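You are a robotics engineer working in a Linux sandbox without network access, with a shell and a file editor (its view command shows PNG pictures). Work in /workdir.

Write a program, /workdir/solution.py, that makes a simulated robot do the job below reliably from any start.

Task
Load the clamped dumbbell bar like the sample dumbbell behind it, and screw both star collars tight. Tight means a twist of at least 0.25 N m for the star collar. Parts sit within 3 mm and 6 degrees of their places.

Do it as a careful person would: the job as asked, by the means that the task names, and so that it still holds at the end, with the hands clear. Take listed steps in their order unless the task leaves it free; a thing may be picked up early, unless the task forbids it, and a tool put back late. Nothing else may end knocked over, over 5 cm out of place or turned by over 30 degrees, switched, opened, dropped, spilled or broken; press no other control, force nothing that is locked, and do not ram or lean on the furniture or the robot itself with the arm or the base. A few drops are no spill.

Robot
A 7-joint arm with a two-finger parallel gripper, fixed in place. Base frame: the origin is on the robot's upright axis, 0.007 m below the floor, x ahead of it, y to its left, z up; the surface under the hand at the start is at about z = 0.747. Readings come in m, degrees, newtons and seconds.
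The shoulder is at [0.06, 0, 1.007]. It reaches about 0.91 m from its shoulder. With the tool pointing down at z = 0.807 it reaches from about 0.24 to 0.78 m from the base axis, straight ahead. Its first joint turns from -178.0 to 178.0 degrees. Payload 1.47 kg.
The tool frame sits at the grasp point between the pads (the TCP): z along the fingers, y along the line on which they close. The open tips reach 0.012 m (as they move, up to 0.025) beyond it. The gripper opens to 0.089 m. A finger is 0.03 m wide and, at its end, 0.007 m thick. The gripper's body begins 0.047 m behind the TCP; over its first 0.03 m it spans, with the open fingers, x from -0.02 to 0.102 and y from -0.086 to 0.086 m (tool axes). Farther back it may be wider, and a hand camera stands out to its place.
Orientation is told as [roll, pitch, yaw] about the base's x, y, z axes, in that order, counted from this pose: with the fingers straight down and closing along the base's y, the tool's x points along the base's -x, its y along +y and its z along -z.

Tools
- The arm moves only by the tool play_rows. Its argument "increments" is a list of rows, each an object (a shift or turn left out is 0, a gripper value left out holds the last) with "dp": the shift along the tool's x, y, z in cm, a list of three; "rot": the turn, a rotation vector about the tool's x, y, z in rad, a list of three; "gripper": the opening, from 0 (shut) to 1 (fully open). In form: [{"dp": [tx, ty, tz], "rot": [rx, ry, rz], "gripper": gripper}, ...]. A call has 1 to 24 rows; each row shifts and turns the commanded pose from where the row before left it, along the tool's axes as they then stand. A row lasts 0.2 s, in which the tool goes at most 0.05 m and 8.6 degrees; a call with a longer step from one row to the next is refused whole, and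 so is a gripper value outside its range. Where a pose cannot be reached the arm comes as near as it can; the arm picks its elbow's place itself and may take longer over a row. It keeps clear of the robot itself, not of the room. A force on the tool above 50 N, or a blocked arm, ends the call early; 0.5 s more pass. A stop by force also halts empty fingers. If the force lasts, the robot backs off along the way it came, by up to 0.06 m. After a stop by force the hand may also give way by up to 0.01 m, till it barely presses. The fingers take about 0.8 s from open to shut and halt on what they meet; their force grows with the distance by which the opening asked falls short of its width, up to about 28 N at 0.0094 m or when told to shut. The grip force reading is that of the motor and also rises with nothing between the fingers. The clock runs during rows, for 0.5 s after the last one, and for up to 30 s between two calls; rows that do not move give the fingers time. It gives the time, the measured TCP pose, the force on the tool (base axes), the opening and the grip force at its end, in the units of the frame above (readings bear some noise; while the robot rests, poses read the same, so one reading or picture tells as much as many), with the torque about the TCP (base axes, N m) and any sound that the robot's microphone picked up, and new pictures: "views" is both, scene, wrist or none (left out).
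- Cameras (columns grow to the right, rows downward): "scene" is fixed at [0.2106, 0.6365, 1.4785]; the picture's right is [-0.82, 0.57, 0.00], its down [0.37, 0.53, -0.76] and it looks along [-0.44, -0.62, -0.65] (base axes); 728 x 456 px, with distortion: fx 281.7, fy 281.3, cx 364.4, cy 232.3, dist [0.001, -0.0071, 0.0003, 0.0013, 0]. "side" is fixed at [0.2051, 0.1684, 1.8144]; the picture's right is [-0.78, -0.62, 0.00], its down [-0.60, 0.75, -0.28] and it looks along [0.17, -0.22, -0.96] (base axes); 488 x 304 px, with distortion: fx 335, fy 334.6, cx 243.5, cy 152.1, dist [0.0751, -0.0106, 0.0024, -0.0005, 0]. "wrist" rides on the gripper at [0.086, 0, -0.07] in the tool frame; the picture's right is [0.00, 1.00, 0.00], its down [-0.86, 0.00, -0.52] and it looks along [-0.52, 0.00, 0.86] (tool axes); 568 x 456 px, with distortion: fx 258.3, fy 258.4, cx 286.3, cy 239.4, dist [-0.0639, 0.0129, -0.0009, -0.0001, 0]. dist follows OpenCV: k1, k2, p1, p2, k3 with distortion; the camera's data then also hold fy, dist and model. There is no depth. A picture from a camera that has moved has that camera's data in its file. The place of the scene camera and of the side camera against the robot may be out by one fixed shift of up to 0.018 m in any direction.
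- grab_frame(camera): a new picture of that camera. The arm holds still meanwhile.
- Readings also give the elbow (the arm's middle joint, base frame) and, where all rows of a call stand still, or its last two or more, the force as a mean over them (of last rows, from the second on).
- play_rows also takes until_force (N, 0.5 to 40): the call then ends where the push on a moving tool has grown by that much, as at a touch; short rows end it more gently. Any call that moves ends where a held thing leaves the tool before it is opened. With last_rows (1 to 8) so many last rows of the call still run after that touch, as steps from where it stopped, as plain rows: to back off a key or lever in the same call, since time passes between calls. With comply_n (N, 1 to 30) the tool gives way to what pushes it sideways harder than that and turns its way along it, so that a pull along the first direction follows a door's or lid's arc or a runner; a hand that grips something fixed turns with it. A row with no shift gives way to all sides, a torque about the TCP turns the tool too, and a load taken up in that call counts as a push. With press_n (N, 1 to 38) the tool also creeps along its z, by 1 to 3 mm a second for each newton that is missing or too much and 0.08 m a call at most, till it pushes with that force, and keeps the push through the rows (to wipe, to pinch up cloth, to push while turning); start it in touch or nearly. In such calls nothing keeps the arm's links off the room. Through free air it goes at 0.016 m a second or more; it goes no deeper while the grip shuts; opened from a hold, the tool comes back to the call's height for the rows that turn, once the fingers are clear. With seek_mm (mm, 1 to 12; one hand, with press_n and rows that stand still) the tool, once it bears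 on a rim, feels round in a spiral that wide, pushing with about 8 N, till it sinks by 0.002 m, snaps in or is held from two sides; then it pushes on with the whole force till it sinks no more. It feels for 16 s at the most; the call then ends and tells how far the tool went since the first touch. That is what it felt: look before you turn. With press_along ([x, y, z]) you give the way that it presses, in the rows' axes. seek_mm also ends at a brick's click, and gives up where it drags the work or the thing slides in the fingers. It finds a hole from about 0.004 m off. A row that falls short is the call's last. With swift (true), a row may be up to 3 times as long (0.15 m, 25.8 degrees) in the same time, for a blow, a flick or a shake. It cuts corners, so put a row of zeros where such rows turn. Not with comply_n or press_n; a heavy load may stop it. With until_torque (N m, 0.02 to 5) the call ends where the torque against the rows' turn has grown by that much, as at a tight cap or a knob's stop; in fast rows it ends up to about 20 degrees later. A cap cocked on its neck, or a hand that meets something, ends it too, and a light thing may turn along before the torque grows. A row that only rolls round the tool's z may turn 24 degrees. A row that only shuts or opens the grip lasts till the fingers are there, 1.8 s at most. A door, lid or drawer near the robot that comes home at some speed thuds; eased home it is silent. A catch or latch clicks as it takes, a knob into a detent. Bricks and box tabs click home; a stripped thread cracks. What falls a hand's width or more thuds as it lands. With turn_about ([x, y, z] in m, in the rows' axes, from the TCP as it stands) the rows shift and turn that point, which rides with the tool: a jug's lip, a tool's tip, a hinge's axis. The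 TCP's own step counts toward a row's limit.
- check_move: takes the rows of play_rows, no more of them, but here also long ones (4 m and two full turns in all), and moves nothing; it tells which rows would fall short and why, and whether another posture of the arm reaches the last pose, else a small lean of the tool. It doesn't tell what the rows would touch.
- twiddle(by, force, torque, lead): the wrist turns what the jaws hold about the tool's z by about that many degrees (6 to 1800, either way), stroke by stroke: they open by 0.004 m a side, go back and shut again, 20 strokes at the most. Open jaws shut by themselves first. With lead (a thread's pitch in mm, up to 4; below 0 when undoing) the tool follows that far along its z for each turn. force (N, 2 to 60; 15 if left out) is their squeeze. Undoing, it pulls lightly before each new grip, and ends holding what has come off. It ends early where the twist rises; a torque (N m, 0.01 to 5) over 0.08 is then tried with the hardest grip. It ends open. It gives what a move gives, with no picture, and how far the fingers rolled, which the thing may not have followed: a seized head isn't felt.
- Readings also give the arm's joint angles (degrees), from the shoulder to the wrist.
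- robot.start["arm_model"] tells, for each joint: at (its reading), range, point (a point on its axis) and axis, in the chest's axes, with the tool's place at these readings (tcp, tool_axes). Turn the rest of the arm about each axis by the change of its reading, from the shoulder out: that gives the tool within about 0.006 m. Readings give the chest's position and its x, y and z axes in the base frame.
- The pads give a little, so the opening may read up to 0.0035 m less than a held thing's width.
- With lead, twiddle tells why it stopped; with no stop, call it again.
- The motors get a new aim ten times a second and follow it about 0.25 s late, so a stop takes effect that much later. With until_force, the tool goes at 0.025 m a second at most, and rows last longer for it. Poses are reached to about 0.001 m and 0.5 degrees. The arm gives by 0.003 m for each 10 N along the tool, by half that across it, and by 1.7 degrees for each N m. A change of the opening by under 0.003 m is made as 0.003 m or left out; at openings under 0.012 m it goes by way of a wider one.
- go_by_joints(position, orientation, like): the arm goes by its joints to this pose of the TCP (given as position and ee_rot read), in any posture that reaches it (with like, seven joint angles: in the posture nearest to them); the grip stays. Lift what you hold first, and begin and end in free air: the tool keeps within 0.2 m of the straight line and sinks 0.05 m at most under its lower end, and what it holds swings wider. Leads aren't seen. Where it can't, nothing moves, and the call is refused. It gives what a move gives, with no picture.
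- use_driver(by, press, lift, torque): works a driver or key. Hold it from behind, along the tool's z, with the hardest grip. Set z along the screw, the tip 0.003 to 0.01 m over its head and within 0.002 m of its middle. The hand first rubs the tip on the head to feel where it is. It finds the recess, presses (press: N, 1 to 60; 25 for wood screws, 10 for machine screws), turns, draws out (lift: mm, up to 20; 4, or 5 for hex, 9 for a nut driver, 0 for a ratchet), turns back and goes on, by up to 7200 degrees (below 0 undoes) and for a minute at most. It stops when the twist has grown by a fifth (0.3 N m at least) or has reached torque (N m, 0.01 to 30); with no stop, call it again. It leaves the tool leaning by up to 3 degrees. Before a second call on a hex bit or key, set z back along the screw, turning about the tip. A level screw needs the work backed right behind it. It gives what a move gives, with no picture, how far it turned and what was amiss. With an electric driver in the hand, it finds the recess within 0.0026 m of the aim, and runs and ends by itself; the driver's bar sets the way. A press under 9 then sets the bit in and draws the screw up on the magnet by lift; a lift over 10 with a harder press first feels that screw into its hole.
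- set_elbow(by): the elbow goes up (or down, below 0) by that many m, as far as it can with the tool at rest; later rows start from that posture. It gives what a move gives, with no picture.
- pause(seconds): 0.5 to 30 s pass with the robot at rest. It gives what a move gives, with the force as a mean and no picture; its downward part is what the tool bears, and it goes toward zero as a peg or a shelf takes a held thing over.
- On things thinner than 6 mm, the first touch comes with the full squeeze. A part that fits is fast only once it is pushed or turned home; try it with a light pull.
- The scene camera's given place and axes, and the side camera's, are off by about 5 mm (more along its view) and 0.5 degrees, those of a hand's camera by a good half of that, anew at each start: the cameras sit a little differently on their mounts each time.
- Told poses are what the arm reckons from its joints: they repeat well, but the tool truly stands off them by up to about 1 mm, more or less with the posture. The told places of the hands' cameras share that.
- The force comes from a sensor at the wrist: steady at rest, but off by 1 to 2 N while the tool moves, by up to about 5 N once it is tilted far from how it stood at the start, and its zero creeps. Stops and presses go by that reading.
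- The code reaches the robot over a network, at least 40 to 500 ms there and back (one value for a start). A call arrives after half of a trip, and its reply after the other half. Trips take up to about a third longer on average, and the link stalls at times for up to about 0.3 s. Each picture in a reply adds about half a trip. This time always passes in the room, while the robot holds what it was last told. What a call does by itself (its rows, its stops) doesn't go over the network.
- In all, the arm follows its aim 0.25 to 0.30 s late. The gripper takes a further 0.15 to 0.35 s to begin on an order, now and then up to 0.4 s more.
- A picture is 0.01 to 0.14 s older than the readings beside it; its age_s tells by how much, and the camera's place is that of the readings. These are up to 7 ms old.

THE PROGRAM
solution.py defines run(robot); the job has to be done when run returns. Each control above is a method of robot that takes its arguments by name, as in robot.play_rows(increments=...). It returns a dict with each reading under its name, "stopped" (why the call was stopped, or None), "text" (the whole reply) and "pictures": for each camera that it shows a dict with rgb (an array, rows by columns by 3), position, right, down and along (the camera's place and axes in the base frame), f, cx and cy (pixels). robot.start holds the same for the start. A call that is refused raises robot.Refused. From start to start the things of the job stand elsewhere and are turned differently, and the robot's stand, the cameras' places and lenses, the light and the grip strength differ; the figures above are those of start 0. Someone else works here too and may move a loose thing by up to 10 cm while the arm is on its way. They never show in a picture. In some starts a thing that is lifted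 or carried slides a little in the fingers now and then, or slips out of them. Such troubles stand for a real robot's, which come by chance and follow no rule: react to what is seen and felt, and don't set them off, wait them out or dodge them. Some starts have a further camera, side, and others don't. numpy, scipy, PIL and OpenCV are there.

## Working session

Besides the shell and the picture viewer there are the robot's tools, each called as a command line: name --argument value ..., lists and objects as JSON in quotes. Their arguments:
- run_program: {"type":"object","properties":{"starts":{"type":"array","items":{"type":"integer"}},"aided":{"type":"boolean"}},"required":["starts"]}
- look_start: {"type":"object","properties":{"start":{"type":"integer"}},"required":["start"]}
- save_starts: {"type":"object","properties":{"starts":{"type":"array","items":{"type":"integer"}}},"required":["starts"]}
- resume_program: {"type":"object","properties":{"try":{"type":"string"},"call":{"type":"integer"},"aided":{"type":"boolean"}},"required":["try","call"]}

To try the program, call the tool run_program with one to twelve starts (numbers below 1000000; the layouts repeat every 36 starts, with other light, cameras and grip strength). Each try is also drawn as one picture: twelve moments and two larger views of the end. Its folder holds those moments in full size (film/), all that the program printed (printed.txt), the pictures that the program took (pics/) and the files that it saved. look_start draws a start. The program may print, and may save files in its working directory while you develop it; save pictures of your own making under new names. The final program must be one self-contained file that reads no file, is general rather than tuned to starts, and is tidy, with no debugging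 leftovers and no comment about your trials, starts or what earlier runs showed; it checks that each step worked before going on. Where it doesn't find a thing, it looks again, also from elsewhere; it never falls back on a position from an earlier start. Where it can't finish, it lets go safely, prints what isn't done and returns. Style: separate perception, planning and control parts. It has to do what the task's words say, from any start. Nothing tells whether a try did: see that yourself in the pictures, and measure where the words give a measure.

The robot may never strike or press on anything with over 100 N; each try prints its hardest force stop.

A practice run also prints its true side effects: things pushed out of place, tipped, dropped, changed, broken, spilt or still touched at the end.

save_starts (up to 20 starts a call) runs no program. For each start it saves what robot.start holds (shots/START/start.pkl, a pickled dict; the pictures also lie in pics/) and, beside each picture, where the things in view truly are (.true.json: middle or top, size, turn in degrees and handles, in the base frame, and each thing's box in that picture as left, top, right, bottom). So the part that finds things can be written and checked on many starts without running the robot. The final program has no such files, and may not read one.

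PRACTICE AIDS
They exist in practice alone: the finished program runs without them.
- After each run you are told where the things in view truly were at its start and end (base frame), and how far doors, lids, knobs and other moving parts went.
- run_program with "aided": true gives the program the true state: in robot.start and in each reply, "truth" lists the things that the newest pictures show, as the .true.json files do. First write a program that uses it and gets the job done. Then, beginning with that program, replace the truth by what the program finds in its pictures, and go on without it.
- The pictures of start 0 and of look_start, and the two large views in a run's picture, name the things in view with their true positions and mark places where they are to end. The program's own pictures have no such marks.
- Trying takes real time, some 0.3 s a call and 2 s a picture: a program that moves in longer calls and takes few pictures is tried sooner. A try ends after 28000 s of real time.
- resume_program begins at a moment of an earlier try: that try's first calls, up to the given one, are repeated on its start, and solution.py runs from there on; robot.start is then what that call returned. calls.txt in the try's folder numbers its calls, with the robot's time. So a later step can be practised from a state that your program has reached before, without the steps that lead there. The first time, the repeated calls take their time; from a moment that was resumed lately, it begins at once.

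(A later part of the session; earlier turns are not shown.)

View /workdir/tmp/a.png

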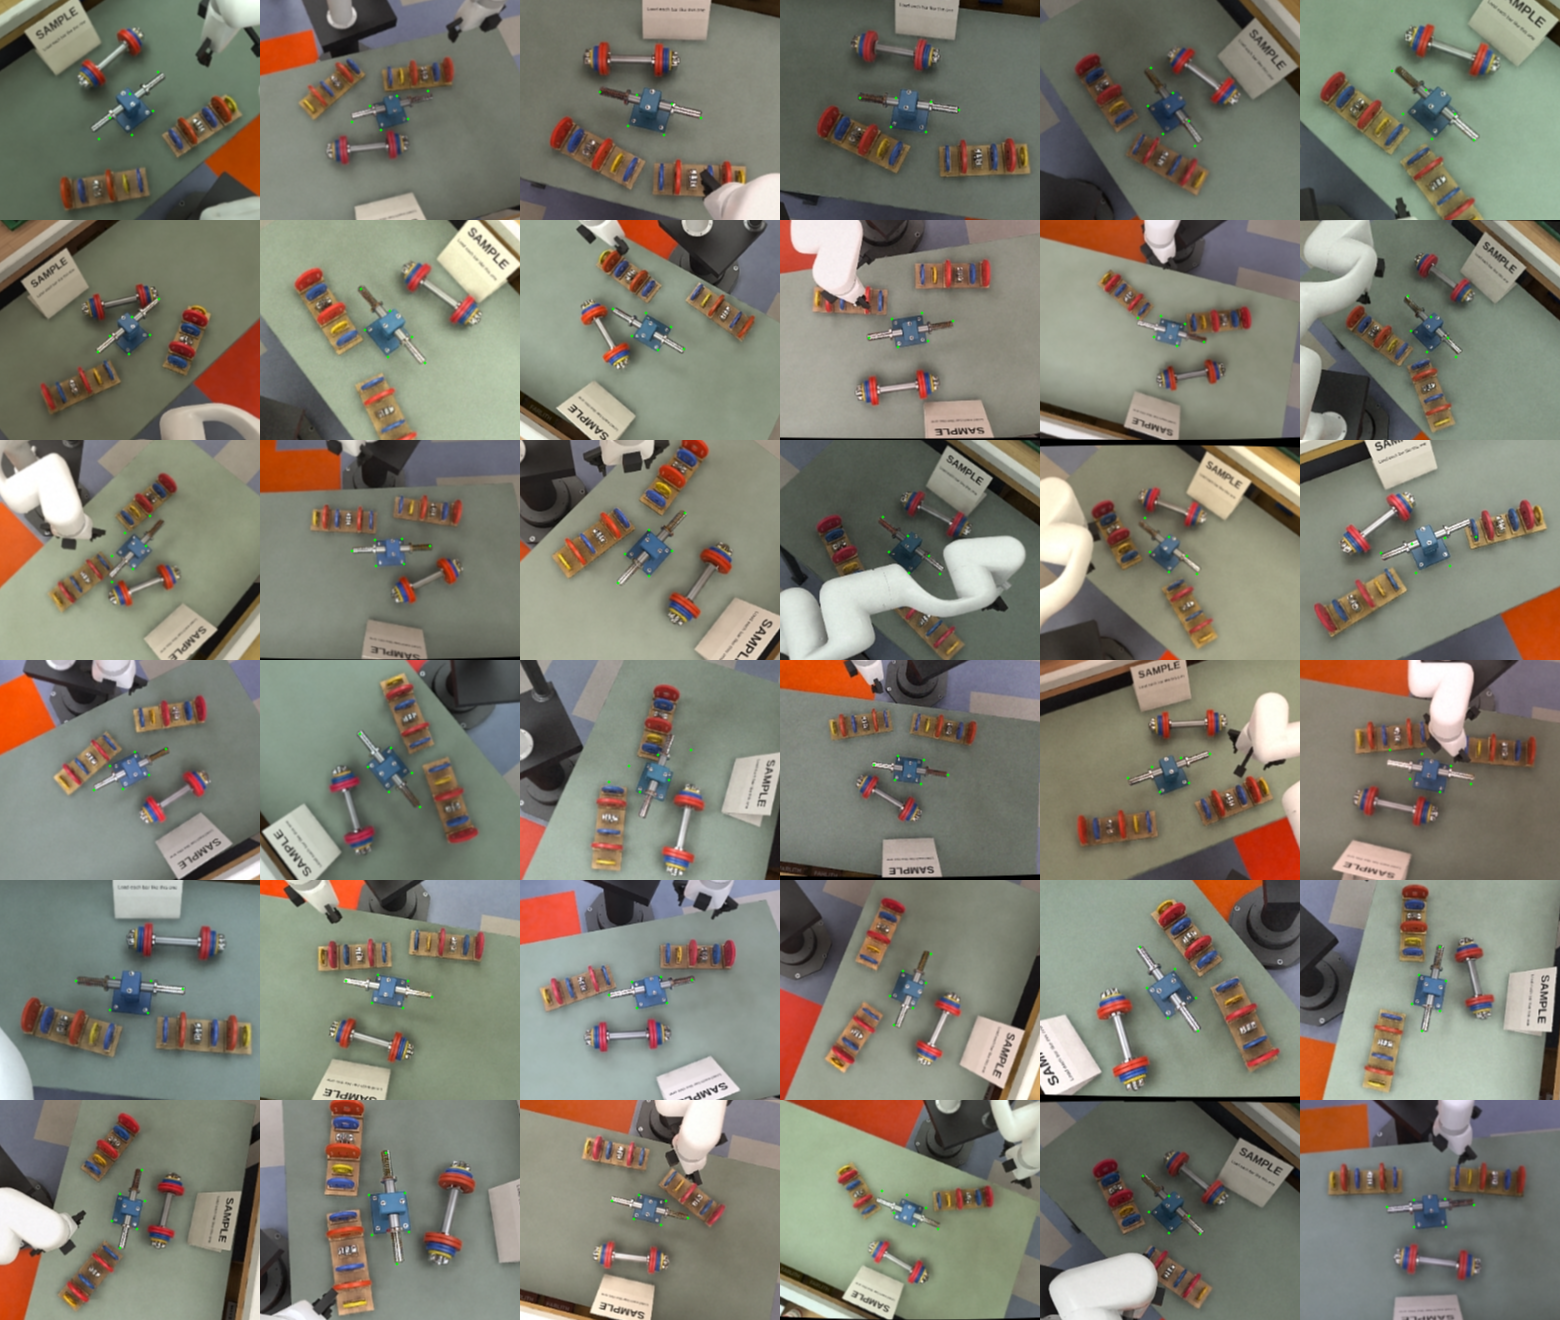

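```bash
cd /workdir && ls -la . src dev runs && cat src/a_head.py src/b_percept.py
```

```text
.:
total 48
drwxr-xr-x  9 agent agent 4096 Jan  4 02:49 .
drwxr-xr-x 22 root  root  4096 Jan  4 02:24 ..
drwxr-xr-x  2 agent agent 4096 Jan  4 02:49 dev
drwxr-xr-x  2 agent agent 4096 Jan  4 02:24 pics
drwxr-xr-x  9 agent agent 4096 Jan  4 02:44 runs
drwxr-xr-x 38 agent agent 4096 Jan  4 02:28 shots
-rw-r--r--  1 agent agent 5536 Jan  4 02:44 solution.py
drwxr-xr-x  2 agent agent 4096 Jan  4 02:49 src
drwxr-xr-x  3 agent agent 4096 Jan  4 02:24 start0
drwxr-xr-x  2 agent agent 4096 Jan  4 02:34 tmp

dev:
total 72
drwxr-xr-x 2 agent agent  4096 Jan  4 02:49 .
drwxr-xr-x 9 agent agent  4096 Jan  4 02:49 ..
-rw-r--r-- 1 agent agent    45 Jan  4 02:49 build.sh
-rw-r--r-- 1 agent agent   866 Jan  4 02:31 cam.py
-rw-r--r-- 1 agent agent  1567 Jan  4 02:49 clamps.json
-rw-r--r-- 1 agent agent   728 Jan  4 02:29 e1.py
-rw-r--r-- 1 agent agent  1724 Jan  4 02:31 e2.py
-rw-r--r-- 1 agent agent  1767 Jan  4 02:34 e3.py
-rw-r--r-- 1 agent agent  1376 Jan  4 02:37 e4.py
-rw-r--r-- 1 agent agent   944 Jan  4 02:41 e5.py
-rw-r--r-- 1 agent agent  1005 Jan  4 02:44 e6.py
-rw-r--r-- 1 agent agent  1063 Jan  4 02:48 kin.py
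-rw-r--r-- 1 agent agent  2917 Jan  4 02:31 lib0.py
-rw-r--r-- 1 agent agent  1614 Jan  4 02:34 lib1.py
-rw-r--r-- 1 agent agent   821 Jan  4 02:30 show.py
-rw-r--r-- 1 agent agent 10319 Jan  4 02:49 sol.py

runs:
total 36
drwxr-xr-x 9 agent agent 4096 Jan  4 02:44 .
drwxr-xr-x 9 agent agent 4096 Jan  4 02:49 ..
drwxr-xr-x 3 agent agent 4096 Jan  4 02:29 003_start23
drwxr-xr-x 4 agent agent 4096 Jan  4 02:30 004_start23
drwxr-xr-x 4 agent agent 4096 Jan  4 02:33 005_start23
drwxr-xr-x 4 agent agent 4096 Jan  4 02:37 006_start23
drwxr-xr-x 4 agent agent 4096 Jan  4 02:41 007_start23
drwxr-xr-x 4 agent agent 4096 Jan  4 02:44 008_start23
drwxr-xr-x 3 agent agent 4096 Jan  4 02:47 009_start23

src:
total 20
drwxr-xr-x 2 agent agent 4096 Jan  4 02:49 .
drwxr-xr-x 9 agent agent 4096 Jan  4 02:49 ..
-rw-r--r-- 1 agent agent 3136 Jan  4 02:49 a_head.py
-rw-r--r-- 1 agent agent 7183 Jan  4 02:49 b_percept.py
"""Load the clamped dumbbell bar like the sample and screw both star collars tight.

Lengths are in m, forces in N, torques in N m and angles in degrees, all in the base frame.
"""
from collections import namedtuple
from dataclasses import dataclass, field
from itertools import product

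import cv2
import numpy as np
from scipy.ndimage import map_coordinates
from scipy.optimize import least_squares
from scipy.spatial.transform import Rotation

# ======================================================================================
# Shapes of the things and of the hand
# ======================================================================================

# stand: height of the middle over the table while in the holder.
# reach: distance of the TCP from the middle while the part is held.
Part = namedtuple("Part", "name radius thickness stand weight reach")
RED = Part("red", 0.0475, 0.011, 0.0555, 4.9, 0.045)
BLUE = Part("blue", 0.037, 0.009, 0.045, 2.45, 0.042)
YELLOW = Part("yellow", 0.029, 0.008, 0.037, 1.2, 0.0415)
COLLAR = Part("collar", 0.028, 0.018, 0.036, 1.2, 0.0065)
PLATES = (RED, BLUE, YELLOW)

SLOTS = (np.arange(6) - 2.5) * 0.044
HOLDER_HALF = (0.132, 0.0415)
HOLDER_BOARD = 0.008

BAR_HEIGHT = 0.095
BAR_RADIUS = 0.0125
BAR_SHOULDER = 0.070
BAR_TIP = 0.144
CLAMP_FOOT = (0.055, 0.050, 0.008)
CLAMP_HEAD = (0.025, 0.032, 0.118)

ROUGH_TABLE_Z = 0.742

CAMERA_IN_TOOL = np.array([0.0855, -0.001, -0.0707])
CAMERA_PITCH = 31.1
UP = np.array([0.0, 0.0, 1.0])
TOOL_AT_ZERO = np.diag([-1.0, 1.0, -1.0])


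def unit(vector):
    vector = np.asarray(vector, float)
    return vector / np.linalg.norm(vector, axis=-1, keepdims=True)


def turn(axis, degrees):
    return Rotation.from_rotvec(unit(axis) * np.radians(degrees)).as_matrix()


def heading(degrees):
    return np.array([np.cos(np.radians(degrees)), np.sin(np.radians(degrees)), 0.0])


def yaw_of(vector):
    return float(np.degrees(np.arctan2(vector[1], vector[0])))


def tip_reach(width):
    """How far the finger tips stand beyond the TCP at this opening."""
    return np.sqrt(0.055 ** 2 - (width / 2 - 0.009) ** 2) - 0.030


def box(xs, ys, zs):
    return np.array(list(product(xs, ys, zs)), float)


def disc(x0, x1, radius, height, corners=48):
    """Corners of a cylinder that lies along x."""
    angles = np.linspace(0, 2 * np.pi, corners, endpoint=False)
    return np.vstack([np.c_[np.full(corners, x), radius * np.cos(angles), height + radius * np.sin(angles)]
                      for x in (x0, x1)])


@dataclass
class Place:
    """Where a thing stands on the table; its own x runs along its length."""
    origin: np.ndarray
    yaw: float

    @property
    def along(self):
        return heading(self.yaw)

    @property
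    def axes(self):
        return np.column_stack([self.along, heading(self.yaw + 90), UP])

    def world(self, points):
        return self.origin + np.asarray(points, float) @ self.axes.T

    def local(self, points):
        return (np.asarray(points, float) - self.origin) @ self.axes

    def shifted(self, change):
        return Place(self.origin + change[:3], self.yaw + np.degrees(change[3]))


# ======================================================================================
# Perception
# ======================================================================================

def ramp(values, low, high):
    return np.clip((values - low) / (high - low), 0, 1)


def hull(pixels):
    """Indices of the corners of the outline round these pixels."""
    return cv2.convexHull(pixels.astype(np.float32), returnPoints=False).ravel()


def paint(image, pixels, value):
    outline = np.clip(pixels[hull(pixels)], -4000, 4000)
    cv2.fillConvexPoly(image, np.round(outline * 16).astype(np.int32), value, shift=4)


def sample(image, pixels):
    return map_coordinates(image, [pixels[..., 1], pixels[..., 0]], order=1, cval=0.0)


@dataclass
class Calibration:
    """What has been learnt about the wrist camera: its error on the mount and its colour cast."""
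    mount: np.ndarray = field(default_factory=lambda: np.zeros(6))
    table_colour: np.ndarray = field(default_factory=lambda: np.ones(3))


class View:
    """An undistorted wrist picture with its camera's pose and a 0..1 map for each colour."""

    def __init__(self, picture, width, calibration):
        self.calibration = calibration
        self.focal = np.array([picture["f"], picture.get("fy", picture["f"])])
        self.middle = np.array([picture["cx"], picture["cy"]])
        matrix = np.vstack([np.c_[np.diag(self.focal), self.middle], [0, 0, 1]])
        self.rgb = cv2.undistort(np.asarray(picture["rgb"], np.float32), matrix,
                                 np.asarray(picture.get("dist", np.zeros(5)), float))
        self.told_position = np.asarray(picture["position"], float)
        self.told_axes = np.column_stack([picture["right"], picture["down"], picture["along"]])
        self.clear = self._clear_of_hand(width)
        self.sort_colours()

    def _clear_of_hand(self, width):
        sin, cos = np.sin(np.radians(CAMERA_PITCH)), np.cos(np.radians(CAMERA_PITCH))
        camera_axes = np.array([[0, 1, 0], [-cos, 0, -sin], [-sin, 0, cos]]).T
        pad, tip = width / 2, tip_reach(width)
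        solids = [box((-0.02, 0.03), (-0.06, 0.06), (-0.047, -0.05))]
        for side in (-1, 1):
            solids.append(box((-0.02, 0.02), (side * (pad - 0.002), side * (pad + 0.016)), (tip + 0.003, tip - 0.04)))
            solids.append(np.vstack([box((-0.02, 0.02), (side * pad, side * (pad + 0.02)), (tip - 0.035, tip - 0.06)),
                                     box((-0.02, 0.02), (side * (pad + 0.05),), (tip - 0.06,))]))
        clear = np.zeros(self.rgb.shape[:2], np.float32)
        clear[3:-3, 3:-3] = 1
        for solid in solids:
            seen = (solid - CAMERA_IN_TOOL) @ camera_axes
            paint(clear, self.middle + self.focal * seen[:, :2] / seen[:, 2:], 0)
        return clear

    def sort_colours(self):
        """Split the picture by hue, with the table counted as grey."""
        self.balanced = cv2.GaussianBlur(self.rgb, (0, 0), 0.7) / self.calibration.table_colour.astype(np.float32)
        r, g, b = cv2.split(self.balanced)
        total = r + g + b + 25
        redness, yellowness = (r - g) / total, (g - b) / total
        red = ramp(redness - 0.7 * np.maximum(yellowness, 0), 0.15, 0.25)
        yellow = ramp(yellowness, 0.14, 0.2) * ramp(yellowness - 0.6 * redness, 0.0, 0.05)
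        self.colour = {
            "red": red,
            "yellow": yellow,
            "blue": ramp((b - r) / total, 0.09, 0.17),
            "wood": ramp((r - b) / total, 0.06, 0.11) * (1 - red) * (1 - yellow),
        }

    def pose(self, mount=None):
        mount = self.calibration.mount if mount is None else mount
        return (self.told_position + self.told_axes @ mount[:3],
                self.told_axes @ Rotation.from_rotvec(mount[3:]).as_matrix())

    def project(self, points, mount=None):
        position, axes = self.pose(mount)
        seen = (points - position) @ axes
        return self.middle + self.focal * seen[..., :2] / np.maximum(seen[..., 2:], 1e-3)


class Search:
    """Slides and turns a pattern of coloured points over a square patch of the table."""

    def __init__(self, views, middle, half, cell):
        self.views, self.cell, self.table_z = views, cell, middle[2]
        self.margin = int(0.18 / cell)
        steps = np.arange(-int(half / cell) - self.margin, int(half / cell) + self.margin + 1) * cell
        self.x, self.y = np.meshgrid(middle[0] + steps, middle[1] + steps, indexing="ij")
        self.size = len(steps) - 2 * self.margin
        self.layers = {}

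    def _layer(self, colour, level):
        if (colour, level) not in self.layers:
            points = np.dstack([self.x, self.y, np.full_like(self.x, self.table_z + level * self.cell)])
            votes, seen = 0.0, 0.0
            for view in self.views:
                pixels = view.project(points).astype(np.float32)
                clear = cv2.remap(view.clear, pixels, None, cv2.INTER_LINEAR)
                votes = votes + clear * cv2.remap(view.colour[colour], pixels, None, cv2.INTER_LINEAR)
                seen = seen + clear
            self.layers[colour, level] = (votes + 0.003) / (seen + 0.01)
        return self.layers[colour, level]

    def share(self, colour, points, yaw):
        """For each cell, the share of the points that show this colour if the thing stands there."""
        cells = np.round(Place(np.zeros(3), yaw).world(points) / self.cell).astype(int)
        total = np.zeros((self.size, self.size), np.float32)
        for i, j, level in cells + (self.margin, self.margin, 0):
            total += self._layer(colour, level)[i:i + self.size, j:j + self.size]
        return total / len(cells)

    def best(self, pattern, yaws, count=1, apart=0.12):
        """The best places, with their scores; pattern(search, yaw) scores all cells."""
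        scores = np.array([pattern(self, yaw) for yaw in yaws])
        top, which = scores.max(0), scores.argmax(0)
        inner = slice(self.margin, -self.margin)
        x, y = self.x[inner, inner], self.y[inner, inner]
        found = []
        for _ in range(count):
            cell = np.unravel_index(top.argmax(), top.shape)
            found.append((float(top[cell]), Place(np.array([x[cell], y[cell], self.table_z]), yaws[which[cell]])))
            top[np.hypot(x - x[cell], y - y[cell]) < apart] = -np.inf
        return found


def rim_of_rectangle(half_x, half_y, height, count=5):
    steps = np.linspace(-1, 1, count)
    return np.vstack([box(steps * half_x, (-half_y, half_y), (height,)),
                      box((-half_x, half_x), steps[1:-1] * half_y, (height,))])


def clamp_pattern(search, yaw):
    foot_x, foot_y, foot_z = CLAMP_FOOT
    head_x, head_y, head_z = CLAMP_HEAD
    bar = box((-0.055, -0.045, -0.035, 0.035, 0.045, 0.055), (-0.007, 0.007), (BAR_HEIGHT,))
    return (0.6 * search.share("blue", rim_of_rectangle(foot_x - 0.004, foot_y - 0.004, foot_z), yaw)
            + 0.4 * search.share("blue", rim_of_rectangle(head_x - 0.005, head_y - 0.005, head_z, 4), yaw)
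            - 0.7 * search.share("blue", rim_of_rectangle(foot_x + 0.008, foot_y + 0.008, foot_z), yaw)
            - 0.3 * search.share("blue", bar, yaw))
```

```bash
cd /workdir && cat dev/lib0.py dev/lib1.py dev/kin.py dev/cam.py dev/show.py dev/build.sh && cat dev/e3.py dev/e4.py dev/e5.py dev/e6.py
```

```text
import numpy as np, cv2, pickle
from scipy.spatial.transform import Rotation as Rot
R0=np.diag([-1.,1.,-1.])
def pose_of(r):
    return np.array(r['position'],float), Rot.from_euler('xyz',r['ee_rot'],degrees=True).as_matrix()@R0
def euler_of(R):
    return Rot.from_matrix(R@R0.T).as_euler('xyz',degrees=True).tolist()
def unit(v):
    v=np.array(v,float); return v/np.linalg.norm(v)
def frame(z,y):
    z=unit(z); y=np.array(y,float); y=unit(y-z*(y@z)); return np.column_stack([np.cross(y,z),y,z])
def rz(d): return Rot.from_euler('z',d,degrees=True).as_matrix()
def rv(a,d): return Rot.from_rotvec(unit(a)*np.radians(d)).as_matrix()
CAMP=np.array([0.086,0,-0.07]); CAMA=unit([-0.5165,0,0.8563])
class Arm:
    def __init__(s,robot):
        s.robot=robot; s.r=robot.start; s.p,s.R=pose_of(s.r); s.shots=[]
    def rows(s,p,R,step=0.04,ang=8.0,g=None):
        p=np.array(p,float)
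        w=Rot.from_matrix(s.R.T@R).as_rotvec()
        n=max(1,int(np.ceil(max(np.linalg.norm(p-s.p)/step,np.degrees(np.linalg.norm(w))/ang))))
        out=[];Rc=s.R.copy()
        for i in range(n):
            row={'dp':(100*Rc.T@(p-s.p)/n).tolist(),'rot':(w/n).tolist()}
            if g is not None: row['gripper']=g
            out.append(row); Rc=Rc@Rot.from_rotvec(w/n).as_matrix()
        return out
    def take(s,r):
        s.r=r; s.p,s.R=pose_of(r); return r
    def move(s,p,R=None,step=0.04,ang=8.0,g=None,**k):
        R=s.R if R is None else R
        rows=s.rows(p,R,step,ang,g)
        for i in range(0,len(rows),24):
            r=s.take(s.robot.play_rows(increments=rows[i:i+24],**k))
            if r['stopped']: print('STOP',r['stopped']); break
        print('t=%.1f'%r['time_s'],'err mm',np.round(1000*(s.p-p),1),'deg',np.round(np.degrees(Rot.from_matrix(R.T@s.R).as_rotvec()),2),'F',r['wrist_force'],'T',r['torque'],'w',r['width'],r['joint angles'])
        return r
    def grip(s,g):
        r=s.take(s.robot.play_rows(increments=[{'gripper':g}]))
        print('grip',g,'t',r['time_s'],'w',r['width'],'ff',r['finger_force'],'F',r['wrist_force'],'T',r['torque'])
        return r
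    def shot(s,name,cam='wrist'):
        r=s.robot.grab_frame(camera=cam)
        d=dict(r['pictures'][cam]); d['tool']=(s.p.copy(),s.R.copy()); d['truth']=r.get('truth'); d['width']=s.r['width']
        pickle.dump(d,open(name+'.pkl','wb'))
        return d
    def look(s,target,R,dist):
        return s.move(np.array(target)-R@(CAMP+CAMA*dist),R)
    def pause(s,t=0.5,tag=''):
        r=s.take(s.robot.pause(seconds=t)); print('pause',tag,'t',r['time_s'],r['position'],r['ee_rot'],'F',r['wrist_force'],'T',r['torque'],'w',r['width'],r['finger_force']); return r
    def touch(s,d,f=3,step=0.002,**k):
        rows=s.rows(s.p+np.array(d),s.R,step)
        r=s.take(s.robot.play_rows(increments=rows[:24],until_force=f,**k)); print('touch',r['stopped'],r['position'],r['wrist_force'])
        return r
UP=np.array([0,0,1.])
class Arm2(Arm):
    """s.p,s.R: commanded; s.mp,s.mR measured"""
    def __init__(s,robot,B=None,c=None):
        Arm.__init__(s,robot); s.mp,s.mR=s.p.copy(),s.R.copy(); s.B=B; s.c=c
    def take(s,r):
        s.r=r; s.mp,s.mR=pose_of(r); return r
    def rep(s,tag):
        r=s.r; B=s.B
        extra=[l for l in r['text'].split('\n') if l.split(':')[0] not in ('time_s','position','ee_rot','wrist_force','torque','width','finger_force','joint angles','elbow','chest position','chest axes','mean force',"joints allow a turn about the tool's z of")]
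        print('%-8s t=%.0f'%(tag,r['time_s']),'at',np.round(1000*(s.mp-s.c)@B,1),'err',np.round(1000*(s.mp-s.p)@B,1),np.round(np.degrees(Rot.from_matrix(s.mR@s.R.T).as_rotvec())@B,1),'F',np.round(np.array(r['wrist_force'])@B,1),'T',np.round(np.array(r['torque'])@B,2),'w %.1f'%(1000*r['width']),'ff',r['finger_force'],[e[:110] for e in extra] or '')
    def go(s,p,R=None,step=0.04,ang=8.0,g=None,tag='go',rest=0,**k):
        R=s.R if R is None else R; p=np.array(p,float)
        rows=s.rows(p,R,step,ang,g)+[{}]*rest
        p0=s.p.copy()
        for i in range(0,len(rows),24):
            r=s.take(s.robot.play_rows(increments=rows[i:i+24],**k))
            if r['stopped']: break
        if r['stopped']:
            d=unit(p-p0); s.p=p0+d*((s.mp-p0)@d)
        else: s.p,s.R=p,R
        s.rep(tag); return r
    def jaw(s,w,tag='jaw'):
        s.take(s.robot.play_rows(increments=[{'gripper':w/0.0888},{},{}])); s.rep(tag)
    def wait(s,tag='wait'):
        s.take(s.robot.pause(seconds=0.5)); s.rep(tag)
np.set_printoptions(suppress=True,linewidth=200)
import numpy as np
from scipy.spatial.transform import Rotation as Rot
class Kin:
    def __init__(s,start):
        m=start['arm_model']; o=np.array(start['chest position'])
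        s.at=np.radians(m['at']); s.range=np.radians(m['range']); s.pt=np.array(m['point'])+o; s.ax=np.array(m['axis']); s.tcp=np.array(m['tcp'])+o; s.R=np.array(m['tool_axes']).T
    def fk(s,q):
        R=np.eye(3);t=np.zeros(3);A=[];P=[]
        Qs=Rot.from_rotvec(s.ax*(q-s.at)[:,None]).as_matrix()
        for a,p,Q in zip(s.ax,s.pt,Qs):
            A.append(R@a);P.append(R@p+t); t=t+R@(p-Q@p); R=R@Q
        p=R@s.tcp+t; A=np.array(A)
        return p,R@s.R,np.vstack([np.cross(A,p-np.array(P)).T,A.T])
    def ik(s,p,R,q,free=(0,1,3,4,5,6)):
        q=q.copy(); free=list(free)
        for i in range(60):
            pp,RR,J=s.fk(q); e=np.r_[p-pp,Rot.from_matrix(R@RR.T).as_rotvec()]
            if np.abs(e).max()<1e-4: return q,True
            J=J[:,free]; d=J.T@np.linalg.solve(J@J.T+1e-4*np.eye(6),e)
            q[free]+=d*min(1,0.3/np.abs(d).max())
        return q,False
import numpy as np, cv2, pickle
def load(f): return pickle.load(open(f,'rb'))
def K(d): return np.array([[d['f'],0,d['cx']],[0,d.get('fy',d['f']),d['cy']],[0,0,1.]])
def RC(d): return np.column_stack([d['right'],d['down'],d['along']])
def ray(d,uv):
    n=cv2.undistortPoints(np.array(uv,float).reshape(-1,1,2),K(d),np.array(d['dist'],float)).reshape(-1,2)
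    v=np.c_[n,np.ones(len(n))]@RC(d).T
    return v/np.linalg.norm(v,axis=1,keepdims=True)
def proj(d,P):
    Q=(np.array(P,float).reshape(-1,3)-d['position'])@RC(d)
    return cv2.projectPoints(Q,np.zeros(3),np.zeros(3),K(d),np.array(d['dist'],float))[0].reshape(-1,2)
def tri(obs):
    A=np.zeros((3,3));b=np.zeros(3)
    for d,uv in obs:
        v=ray(d,uv)[0];M=np.eye(3)-np.outer(v,v);A+=M;b+=M@d['position']
    p=np.linalg.solve(A,b)
    return p,[np.round(proj(d,p)[0]-uv,1).tolist() for d,uv in obs]
import sys,pickle,cv2,numpy as np
out=sys.argv[1]; sc=float(sys.argv[2]); cols=int(sys.argv[3]); ims=[]
for f in sys.argv[4:]:
    crop=None
    if ':' in f: f,c=f.split(':'); crop=list(map(int,c.split(',')))
    im=pickle.load(open(f,'rb'))['rgb'][:,:,::-1] if f.endswith('pkl') else cv2.imread(f)
    if crop: im=im[crop[1]:crop[3],crop[0]:crop[2]]
    im=cv2.resize(im,None,fx=sc,fy=sc,interpolation=cv2.INTER_CUBIC if sc>1 else cv2.INTER_AREA)
    cv2.putText(im,'/'.join(f.split('/')[-2:]),(3,14),0,0.45,(0,255,255),1)
    ims.append(im)
h=max(i.shape[0] for i in ims); w=max(i.shape[1] for i in ims)
ims=[cv2.copyMakeBorder(i,0,h-i.shape[0],0,w-i.shape[1],0) for i in ims]
while len(ims)%cols: ims.append(np.zeros_like(ims[0]))
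cv2.imwrite(out,np.vstack([np.hstack(ims[i:i+cols]) for i in range(0,len(ims),cols)]))
cd /workdir; cat src/[a-y]_*.py > dev/sol.py
def run(robot):
    c=np.array([0.4399,0.3457,0.835]); u=rz(126.87)@[1,0,0]; out=rz(36.87)@[1,0,0]
    a=Arm2(robot,np.column_stack([u,out,UP]),c)
    Rf=frame(-UP,-u); Rx=frame(-UP,out)
    p=np.array([0.25,0.40,0.99])
    a.take(robot.go_by_joints(position=p.tolist(),orientation=euler_of(Rf),like=[60,0,0,100,0,80,20])); a.p,a.R=p,Rf; a.rep('joints')
    Rh=frame(-UP,-(rz(133)@[1,0,0]))
    stack=0.070
    for n,(pc,t,rt) in enumerate([([0.225,0.42,0.795],0.011,0.024),([0.165,0.484,0.785],0.009,0.017),([0.255,0.388,0.777],0.008,0.0165)]):
        pc=np.array(pc); h=rt+0.025
        a.go([pc[0],pc[1],0.95],Rh,g=(t+0.010)/0.0888)
        a.go([pc[0],pc[1],0.89],rest=2); a.shot('pre%d'%n)
        a.go(pc+h*UP,step=0.005,until_force=5,tag='down')
        a.jaw(0)
        a.go([pc[0],pc[1],0.97],step=0.02,rest=2,tag='lift'); a.shot('held%d'%n)
        q=c+u*(0.144+0.02)+h*UP
        a.go([q[0],q[1],0.97],Rf)
        a.go(q,step=0.02,rest=3,tag='pre'); a.shot('tip%d'%n)
        q=q-(a.mp-a.p); a.go(q,rest=3,tag='corr')
        end=stack+t/2+(0.018 if n else 0.012)
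        for x in list(np.arange(0.144,end,-0.012))+[end]:
            r=a.go(q+u*(x-0.164),step=0.004,until_force=8,tag='in')
            if r['stopped']: break
        a.jaw(t+0.006,'open'); a.shot('rel%d'%n)
        a.go(a.p+0.05*UP,step=0.01)
        a.go(c+u*0.165+0.09*UP,Rx,g=0.032/0.0888)
        a.go(c+u*0.165+0.013*UP,step=0.02)
        a.go(c+u*0.08+0.013*UP,step=0.004,until_force=10,tag='push'); a.wait(); a.shot('push%d'%n)
        stack+=t
        a.go(a.p+0.01*u); a.go(a.p+0.1*UP)
    pc=np.array([0.195,0.452,0.776])
    Rc=frame(-UP,rz(44)@[1,0,0])
    a.go([pc[0],pc[1],0.95],Rh,g=0.028/0.0888); a.go([pc[0],pc[1],0.87],rest=2); a.shot('col')
    a.shot('scene','scene')
def run(robot):
    c=np.array([0.4399,0.3457,0.835]); u=rz(127.4)@[1,0,0]; out=rz(37.4)@[1,0,0]
    a=Arm2(robot,np.column_stack([u,out,UP]),c)
    Rx=frame(-UP,-out)
    pc=np.array([0.195,0.452,0.776]); ax=rz(133.5)@[1,0,0]
    Rc=frame(-UP,-(rz(43.5)@[1,0,0]))
    a.go(a.p+0.08*UP)
    g=pc+0.008*ax+0.0075*UP
    a.go([g[0],g[1],0.95],Rc,g=0.062/0.0888)
    a.go([g[0],g[1],0.84],rest=2); a.shot('pre')
    a.go(g,step=0.005,until_force=5,tag='down')
    a.jaw(0); a.shot('gr')
    a.go([g[0],g[1],0.95],step=0.02,rest=2,tag='lift'); a.shot('held')
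    q=c+u*(0.144+0.009+0.008+0.01)+0.0075*UP
    a.go([q[0],q[1],0.95],Rx); a.go(q,step=0.02,rest=3,tag='pre'); a.shot('tip')
    a.go(q-0.035*u,step=0.002,until_force=5,tag='on'); a.wait(); a.shot('on')
    a.go(a.p-0.001*u,rest=2,tag='press')
    def swing(d,lead,tag,**k):
        n=int(np.ceil(abs(d)/7.5)); rows=[]
        for i in range(n):
            Q=rv(-u,d/n); p=c+Q@(a.p-c)-u*lead*d/n/360; R=Q@a.R
            rows+=a.rows(p,R,1,9); a.p,a.R=p,R
        a.take(robot.play_rows(increments=rows+[{}],**k)); a.rep(tag); 
    for k in range(3): swing(-15,0,'back')
    print(a.r['joint angles'])
    for k in range(5): swing(15,0.006,'fwd')
    print(a.r['joint angles'])
    a.shot('turned')
    a.go(a.p+0.001*u,rest=2,tag='pull')
    a.go(a.p+0.001*u,rest=2,tag='pull')
    a.go(a.p+0.001*u,rest=2,tag='pull')
def run(robot):
    c=np.array([0.4399,0.3457,0.835]); u=rz(127.4)@[1,0,0]; out=rz(37.4)@[1,0,0]
    a=Arm2(robot,np.column_stack([u,out,UP]),c)
    def swing(d,lead,st=8.0):
        n=int(np.ceil(abs(d)/st)); rows=[]
        for i in range(n):
            Q=rv(-u,d/n); p=c+Q@(a.p-c)-u*lead*d/n/360; R=Q@a.R
            rows+=a.rows(p,R,1,9); a.p,a.R=p,R
        return rows
    def play(rows,tag,**k):
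        r=a.take(robot.play_rows(increments=rows,**k)); a.rep(tag); return r
    play(swing(24,0.006),'first')
    for k in range(60):
        r=a.take(robot.play_rows(increments=[{'gripper':0.064/0.0888}]+swing(-60,0)+[{},{},{'gripper':0}]))
        if k<3 or k%6==0: a.rep('regrip'); print(r['joint angles'])
        if k%6==0: a.shot('s%02d'%k)
        r=play(swing(60,0.006),'turn%d'%k,until_torque=0.15)
        if k<3 or k%6==0: print(r['joint angles'])
        if r['stopped']: break
    print(r['text'])
    a.wait(); a.shot('end')
def run(robot):
    c=np.array([0.4399,0.3457,0.835]); u=rz(127.4)@[1,0,0]; out=rz(37.4)@[1,0,0]
    a=Arm2(robot,np.column_stack([u,out,UP]),c)
    def swing(d,lead,st=8.0):
        n=int(np.ceil(abs(d)/st)); rows=[]
        for i in range(n):
            Q=rv(-u,d/n); p=c+Q@(a.p-c)-u*lead*d/n/360; R=Q@a.R
            rows+=a.rows(p,R,1,9); a.p,a.R=p,R
        return rows
    def play(rows,tag,**k):
        r=a.take(robot.play_rows(increments=rows,**k)); a.rep(tag); return r
    a.jaw(0.064)
    a.go(c+0.135*u+0.006*UP,rest=2)
    # drift test, open
    for k in range(3):
        play(swing(-35,0)+swing(35,0)+[{},{}],'free')
    for k in range(3):
        a.jaw(0); a.jaw(0.064)
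    a.jaw(0)
    for k in range(12):
        r=play(swing(1.5,0.006)+[{},{}],'step%d'%k)
        if r['width']>0.053: break
    a.wait(); a.wait()
    a.jaw(0.064); a.jaw(0);a.jaw(0.064)
    a.go(a.p+0.1*UP)
    print('rounding test')
    for k in range(3):
        play([{'dp':[0.004,0.0,0.014]}]*20+[{},{}],'tiny')
```

View /workdir/start0/pics/000_scene.png

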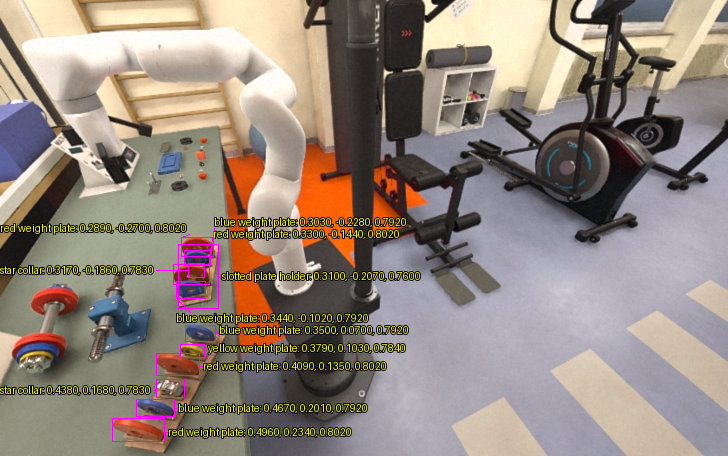

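```bash
cd /workdir && ls runs/004_start23 runs/005_start23 runs/006_start23 runs/007_start23 runs/008_start23 && python dev/show.py tmp/a.png 1 3 runs/004_start23/bar0.pkl runs/004_start23/bar1.pkl runs/004_start23/sample.pkl runs/004_start23/h1.pkl runs/005_start23/bar2.pkl runs/005_start23/bar4.pkl; cat shots/23/pics/*wrist.true.json | head -80
```

```text
runs/004_start23:
bar0.pkl
bar1.pkl
bar2.pkl
calls.txt
film
film.png
h1.pkl
h2.pkl
h3.pkl
pics
printed.txt
sample.pkl
solution.py

runs/005_start23:
bar0.pkl
bar1.pkl
bar2.pkl
bar3.pkl
bar4.pkl
calls.txt
film
film.png
fing13.pkl
fing35.pkl
fing56.pkl
fing75.pkl
grip.pkl
pics
printed.txt
solution.py

runs/006_start23:
calls.txt
col.pkl
film
film.png
held0.pkl
held1.pkl
held2.pkl
pics
pre0.pkl
pre1.pkl
pre2.pkl
printed.txt
push0.pkl
push1.pkl
push2.pkl
rel0.pkl
rel1.pkl
rel2.pkl
scene.pkl
solution.py
tip0.pkl
tip1.pkl
tip2.pkl

runs/007_start23:
calls.txt
film
film.png
gr.pkl
held.pkl
on.pkl
pics
pre.pkl
printed.txt
solution.py
tip.pkl
turned.pkl

runs/008_start23:
calls.txt
end.pkl
film
film.png
pics
printed.txt
s00.pkl
s06.pkl
s12.pkl
solution.py
{"time_s": 0.0, "things": [{"name": "red weight plate", "centre": [0.225, 0.42, 0.795], "size": [0.096, 0.096, 0.011], "yaw": 43.0, "tilt": 90, "foot_top_z": [0.742, 0.849], "box": [322, -8, 378, 42]}, {"name": "red weight plate", "centre": [0.135, 0.516, 0.795], "size": [0.096, 0.096, 0.011], "yaw": 43.0, "tilt": 90, "foot_top_z": [0.742, 0.849]}, {"name": "blue weight plate", "centre": [0.285, 0.356, 0.785], "size": [0.074, 0.074, 0.009], "yaw": 43.0, "tilt": 90, "foot_top_z": [0.743, 0.826], "box": [252, 33, 303, 93]}, {"name": "blue weight plate", "centre": [0.165, 0.484, 0.785], "size": [0.074, 0.074, 0.009], "yaw": 43.0, "tilt": 90, "foot_top_z": [0.743, 0.826]}, {"name":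 "yellow weight plate", "centre": [0.255, 0.388, 0.777], "size": [0.058, 0.058, 0.008], "yaw": 43.0, "tilt": 90, "foot_top_z": [0.744, 0.809], "box": [288, 7, 326, 58]}, {"name": "red weight plate", "centre": [0.398, 0.189, 0.795], "size": [0.096, 0.096, 0.011], "yaw": 53.0, "tilt": 90, "foot_top_z": [0.742, 0.849], "box": [110, 141, 189, 196]}, {"name": "red weight plate", "centre": [0.504, 0.11, 0.795], "size": [0.096, 0.096, 0.011], "yaw": 53.0, "tilt": 90, "foot_top_z": [0.742, 0.849], "box": [83, 214, 154, 263]}, {"name": "blue weight plate", "centre": [0.363, 0.215, 0.785], "size": [0.074, 0.074, 0.009], "yaw": 53.0, "tilt": 90, "foot_top_z": [0.743, 0.826], "box": [137, 116, 198, 160]}, {"name": "blue weight plate", "centre": [0.469, 0.136, 0.785], "size": [0.074, 0.074, 0.009], "yaw": 53.0, "tilt": 90, "foot_top_z": [0.743, 0.826], "box": [105, 195, 160, 232]}, {"name": "yellow weight plate", "centre": [0.54, 0.084, 0.777], "size": [0.058, 0.058, 0.008], "yaw": 53.0, "tilt": 90, "foot_top_z": [0.744, 0.809], "box": [105, 236, 128, 264]}, {"name": "star collar", "centre": [0.195, 0.452, 0.776], "size": [0.056, 0.05, 0.018], "yaw": -46.0, "tilt": 90, "foot_top_z": [0.748, 0.804], "box": [372, -8, 381, -4]}, {"name": "star collar", "centre": [0.434, 0.163, 0.776], "size": [0.056, 0.05, 0.018], "yaw": -35.0, "tilt": 90, "foot_top_z": [0.748, 0.804], "box": [124, 179, 166, 205]}, {"name": "sample dumbbell", "centre": [0.599, 0.35, 0.787], "size": [0.288, 0.094, 0.094], "yaw": -54.0, "tilt": 0, "foot_top_z": [0.74, 0.834], "box": [210, 228, 357, 330]}, {"name": "slotted plate holder", "centre": [0.21, 0.436, 0.753], "size": [0.264, 0.091, 0.025], "yaw": -47.0, "tilt": 0, "foot_top_z": [0.74, 0.765], "box": [241, -8, 410, 110]}, {"name": "slotted plate holder", "centre":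 [0.451, 0.149, 0.753], "size": [0.264, 0.091, 0.025], "yaw": -37.0, "tilt": 0, "foot_top_z": [0.74, 0.765], "box": [103, 96, 217, 261]}]}
```

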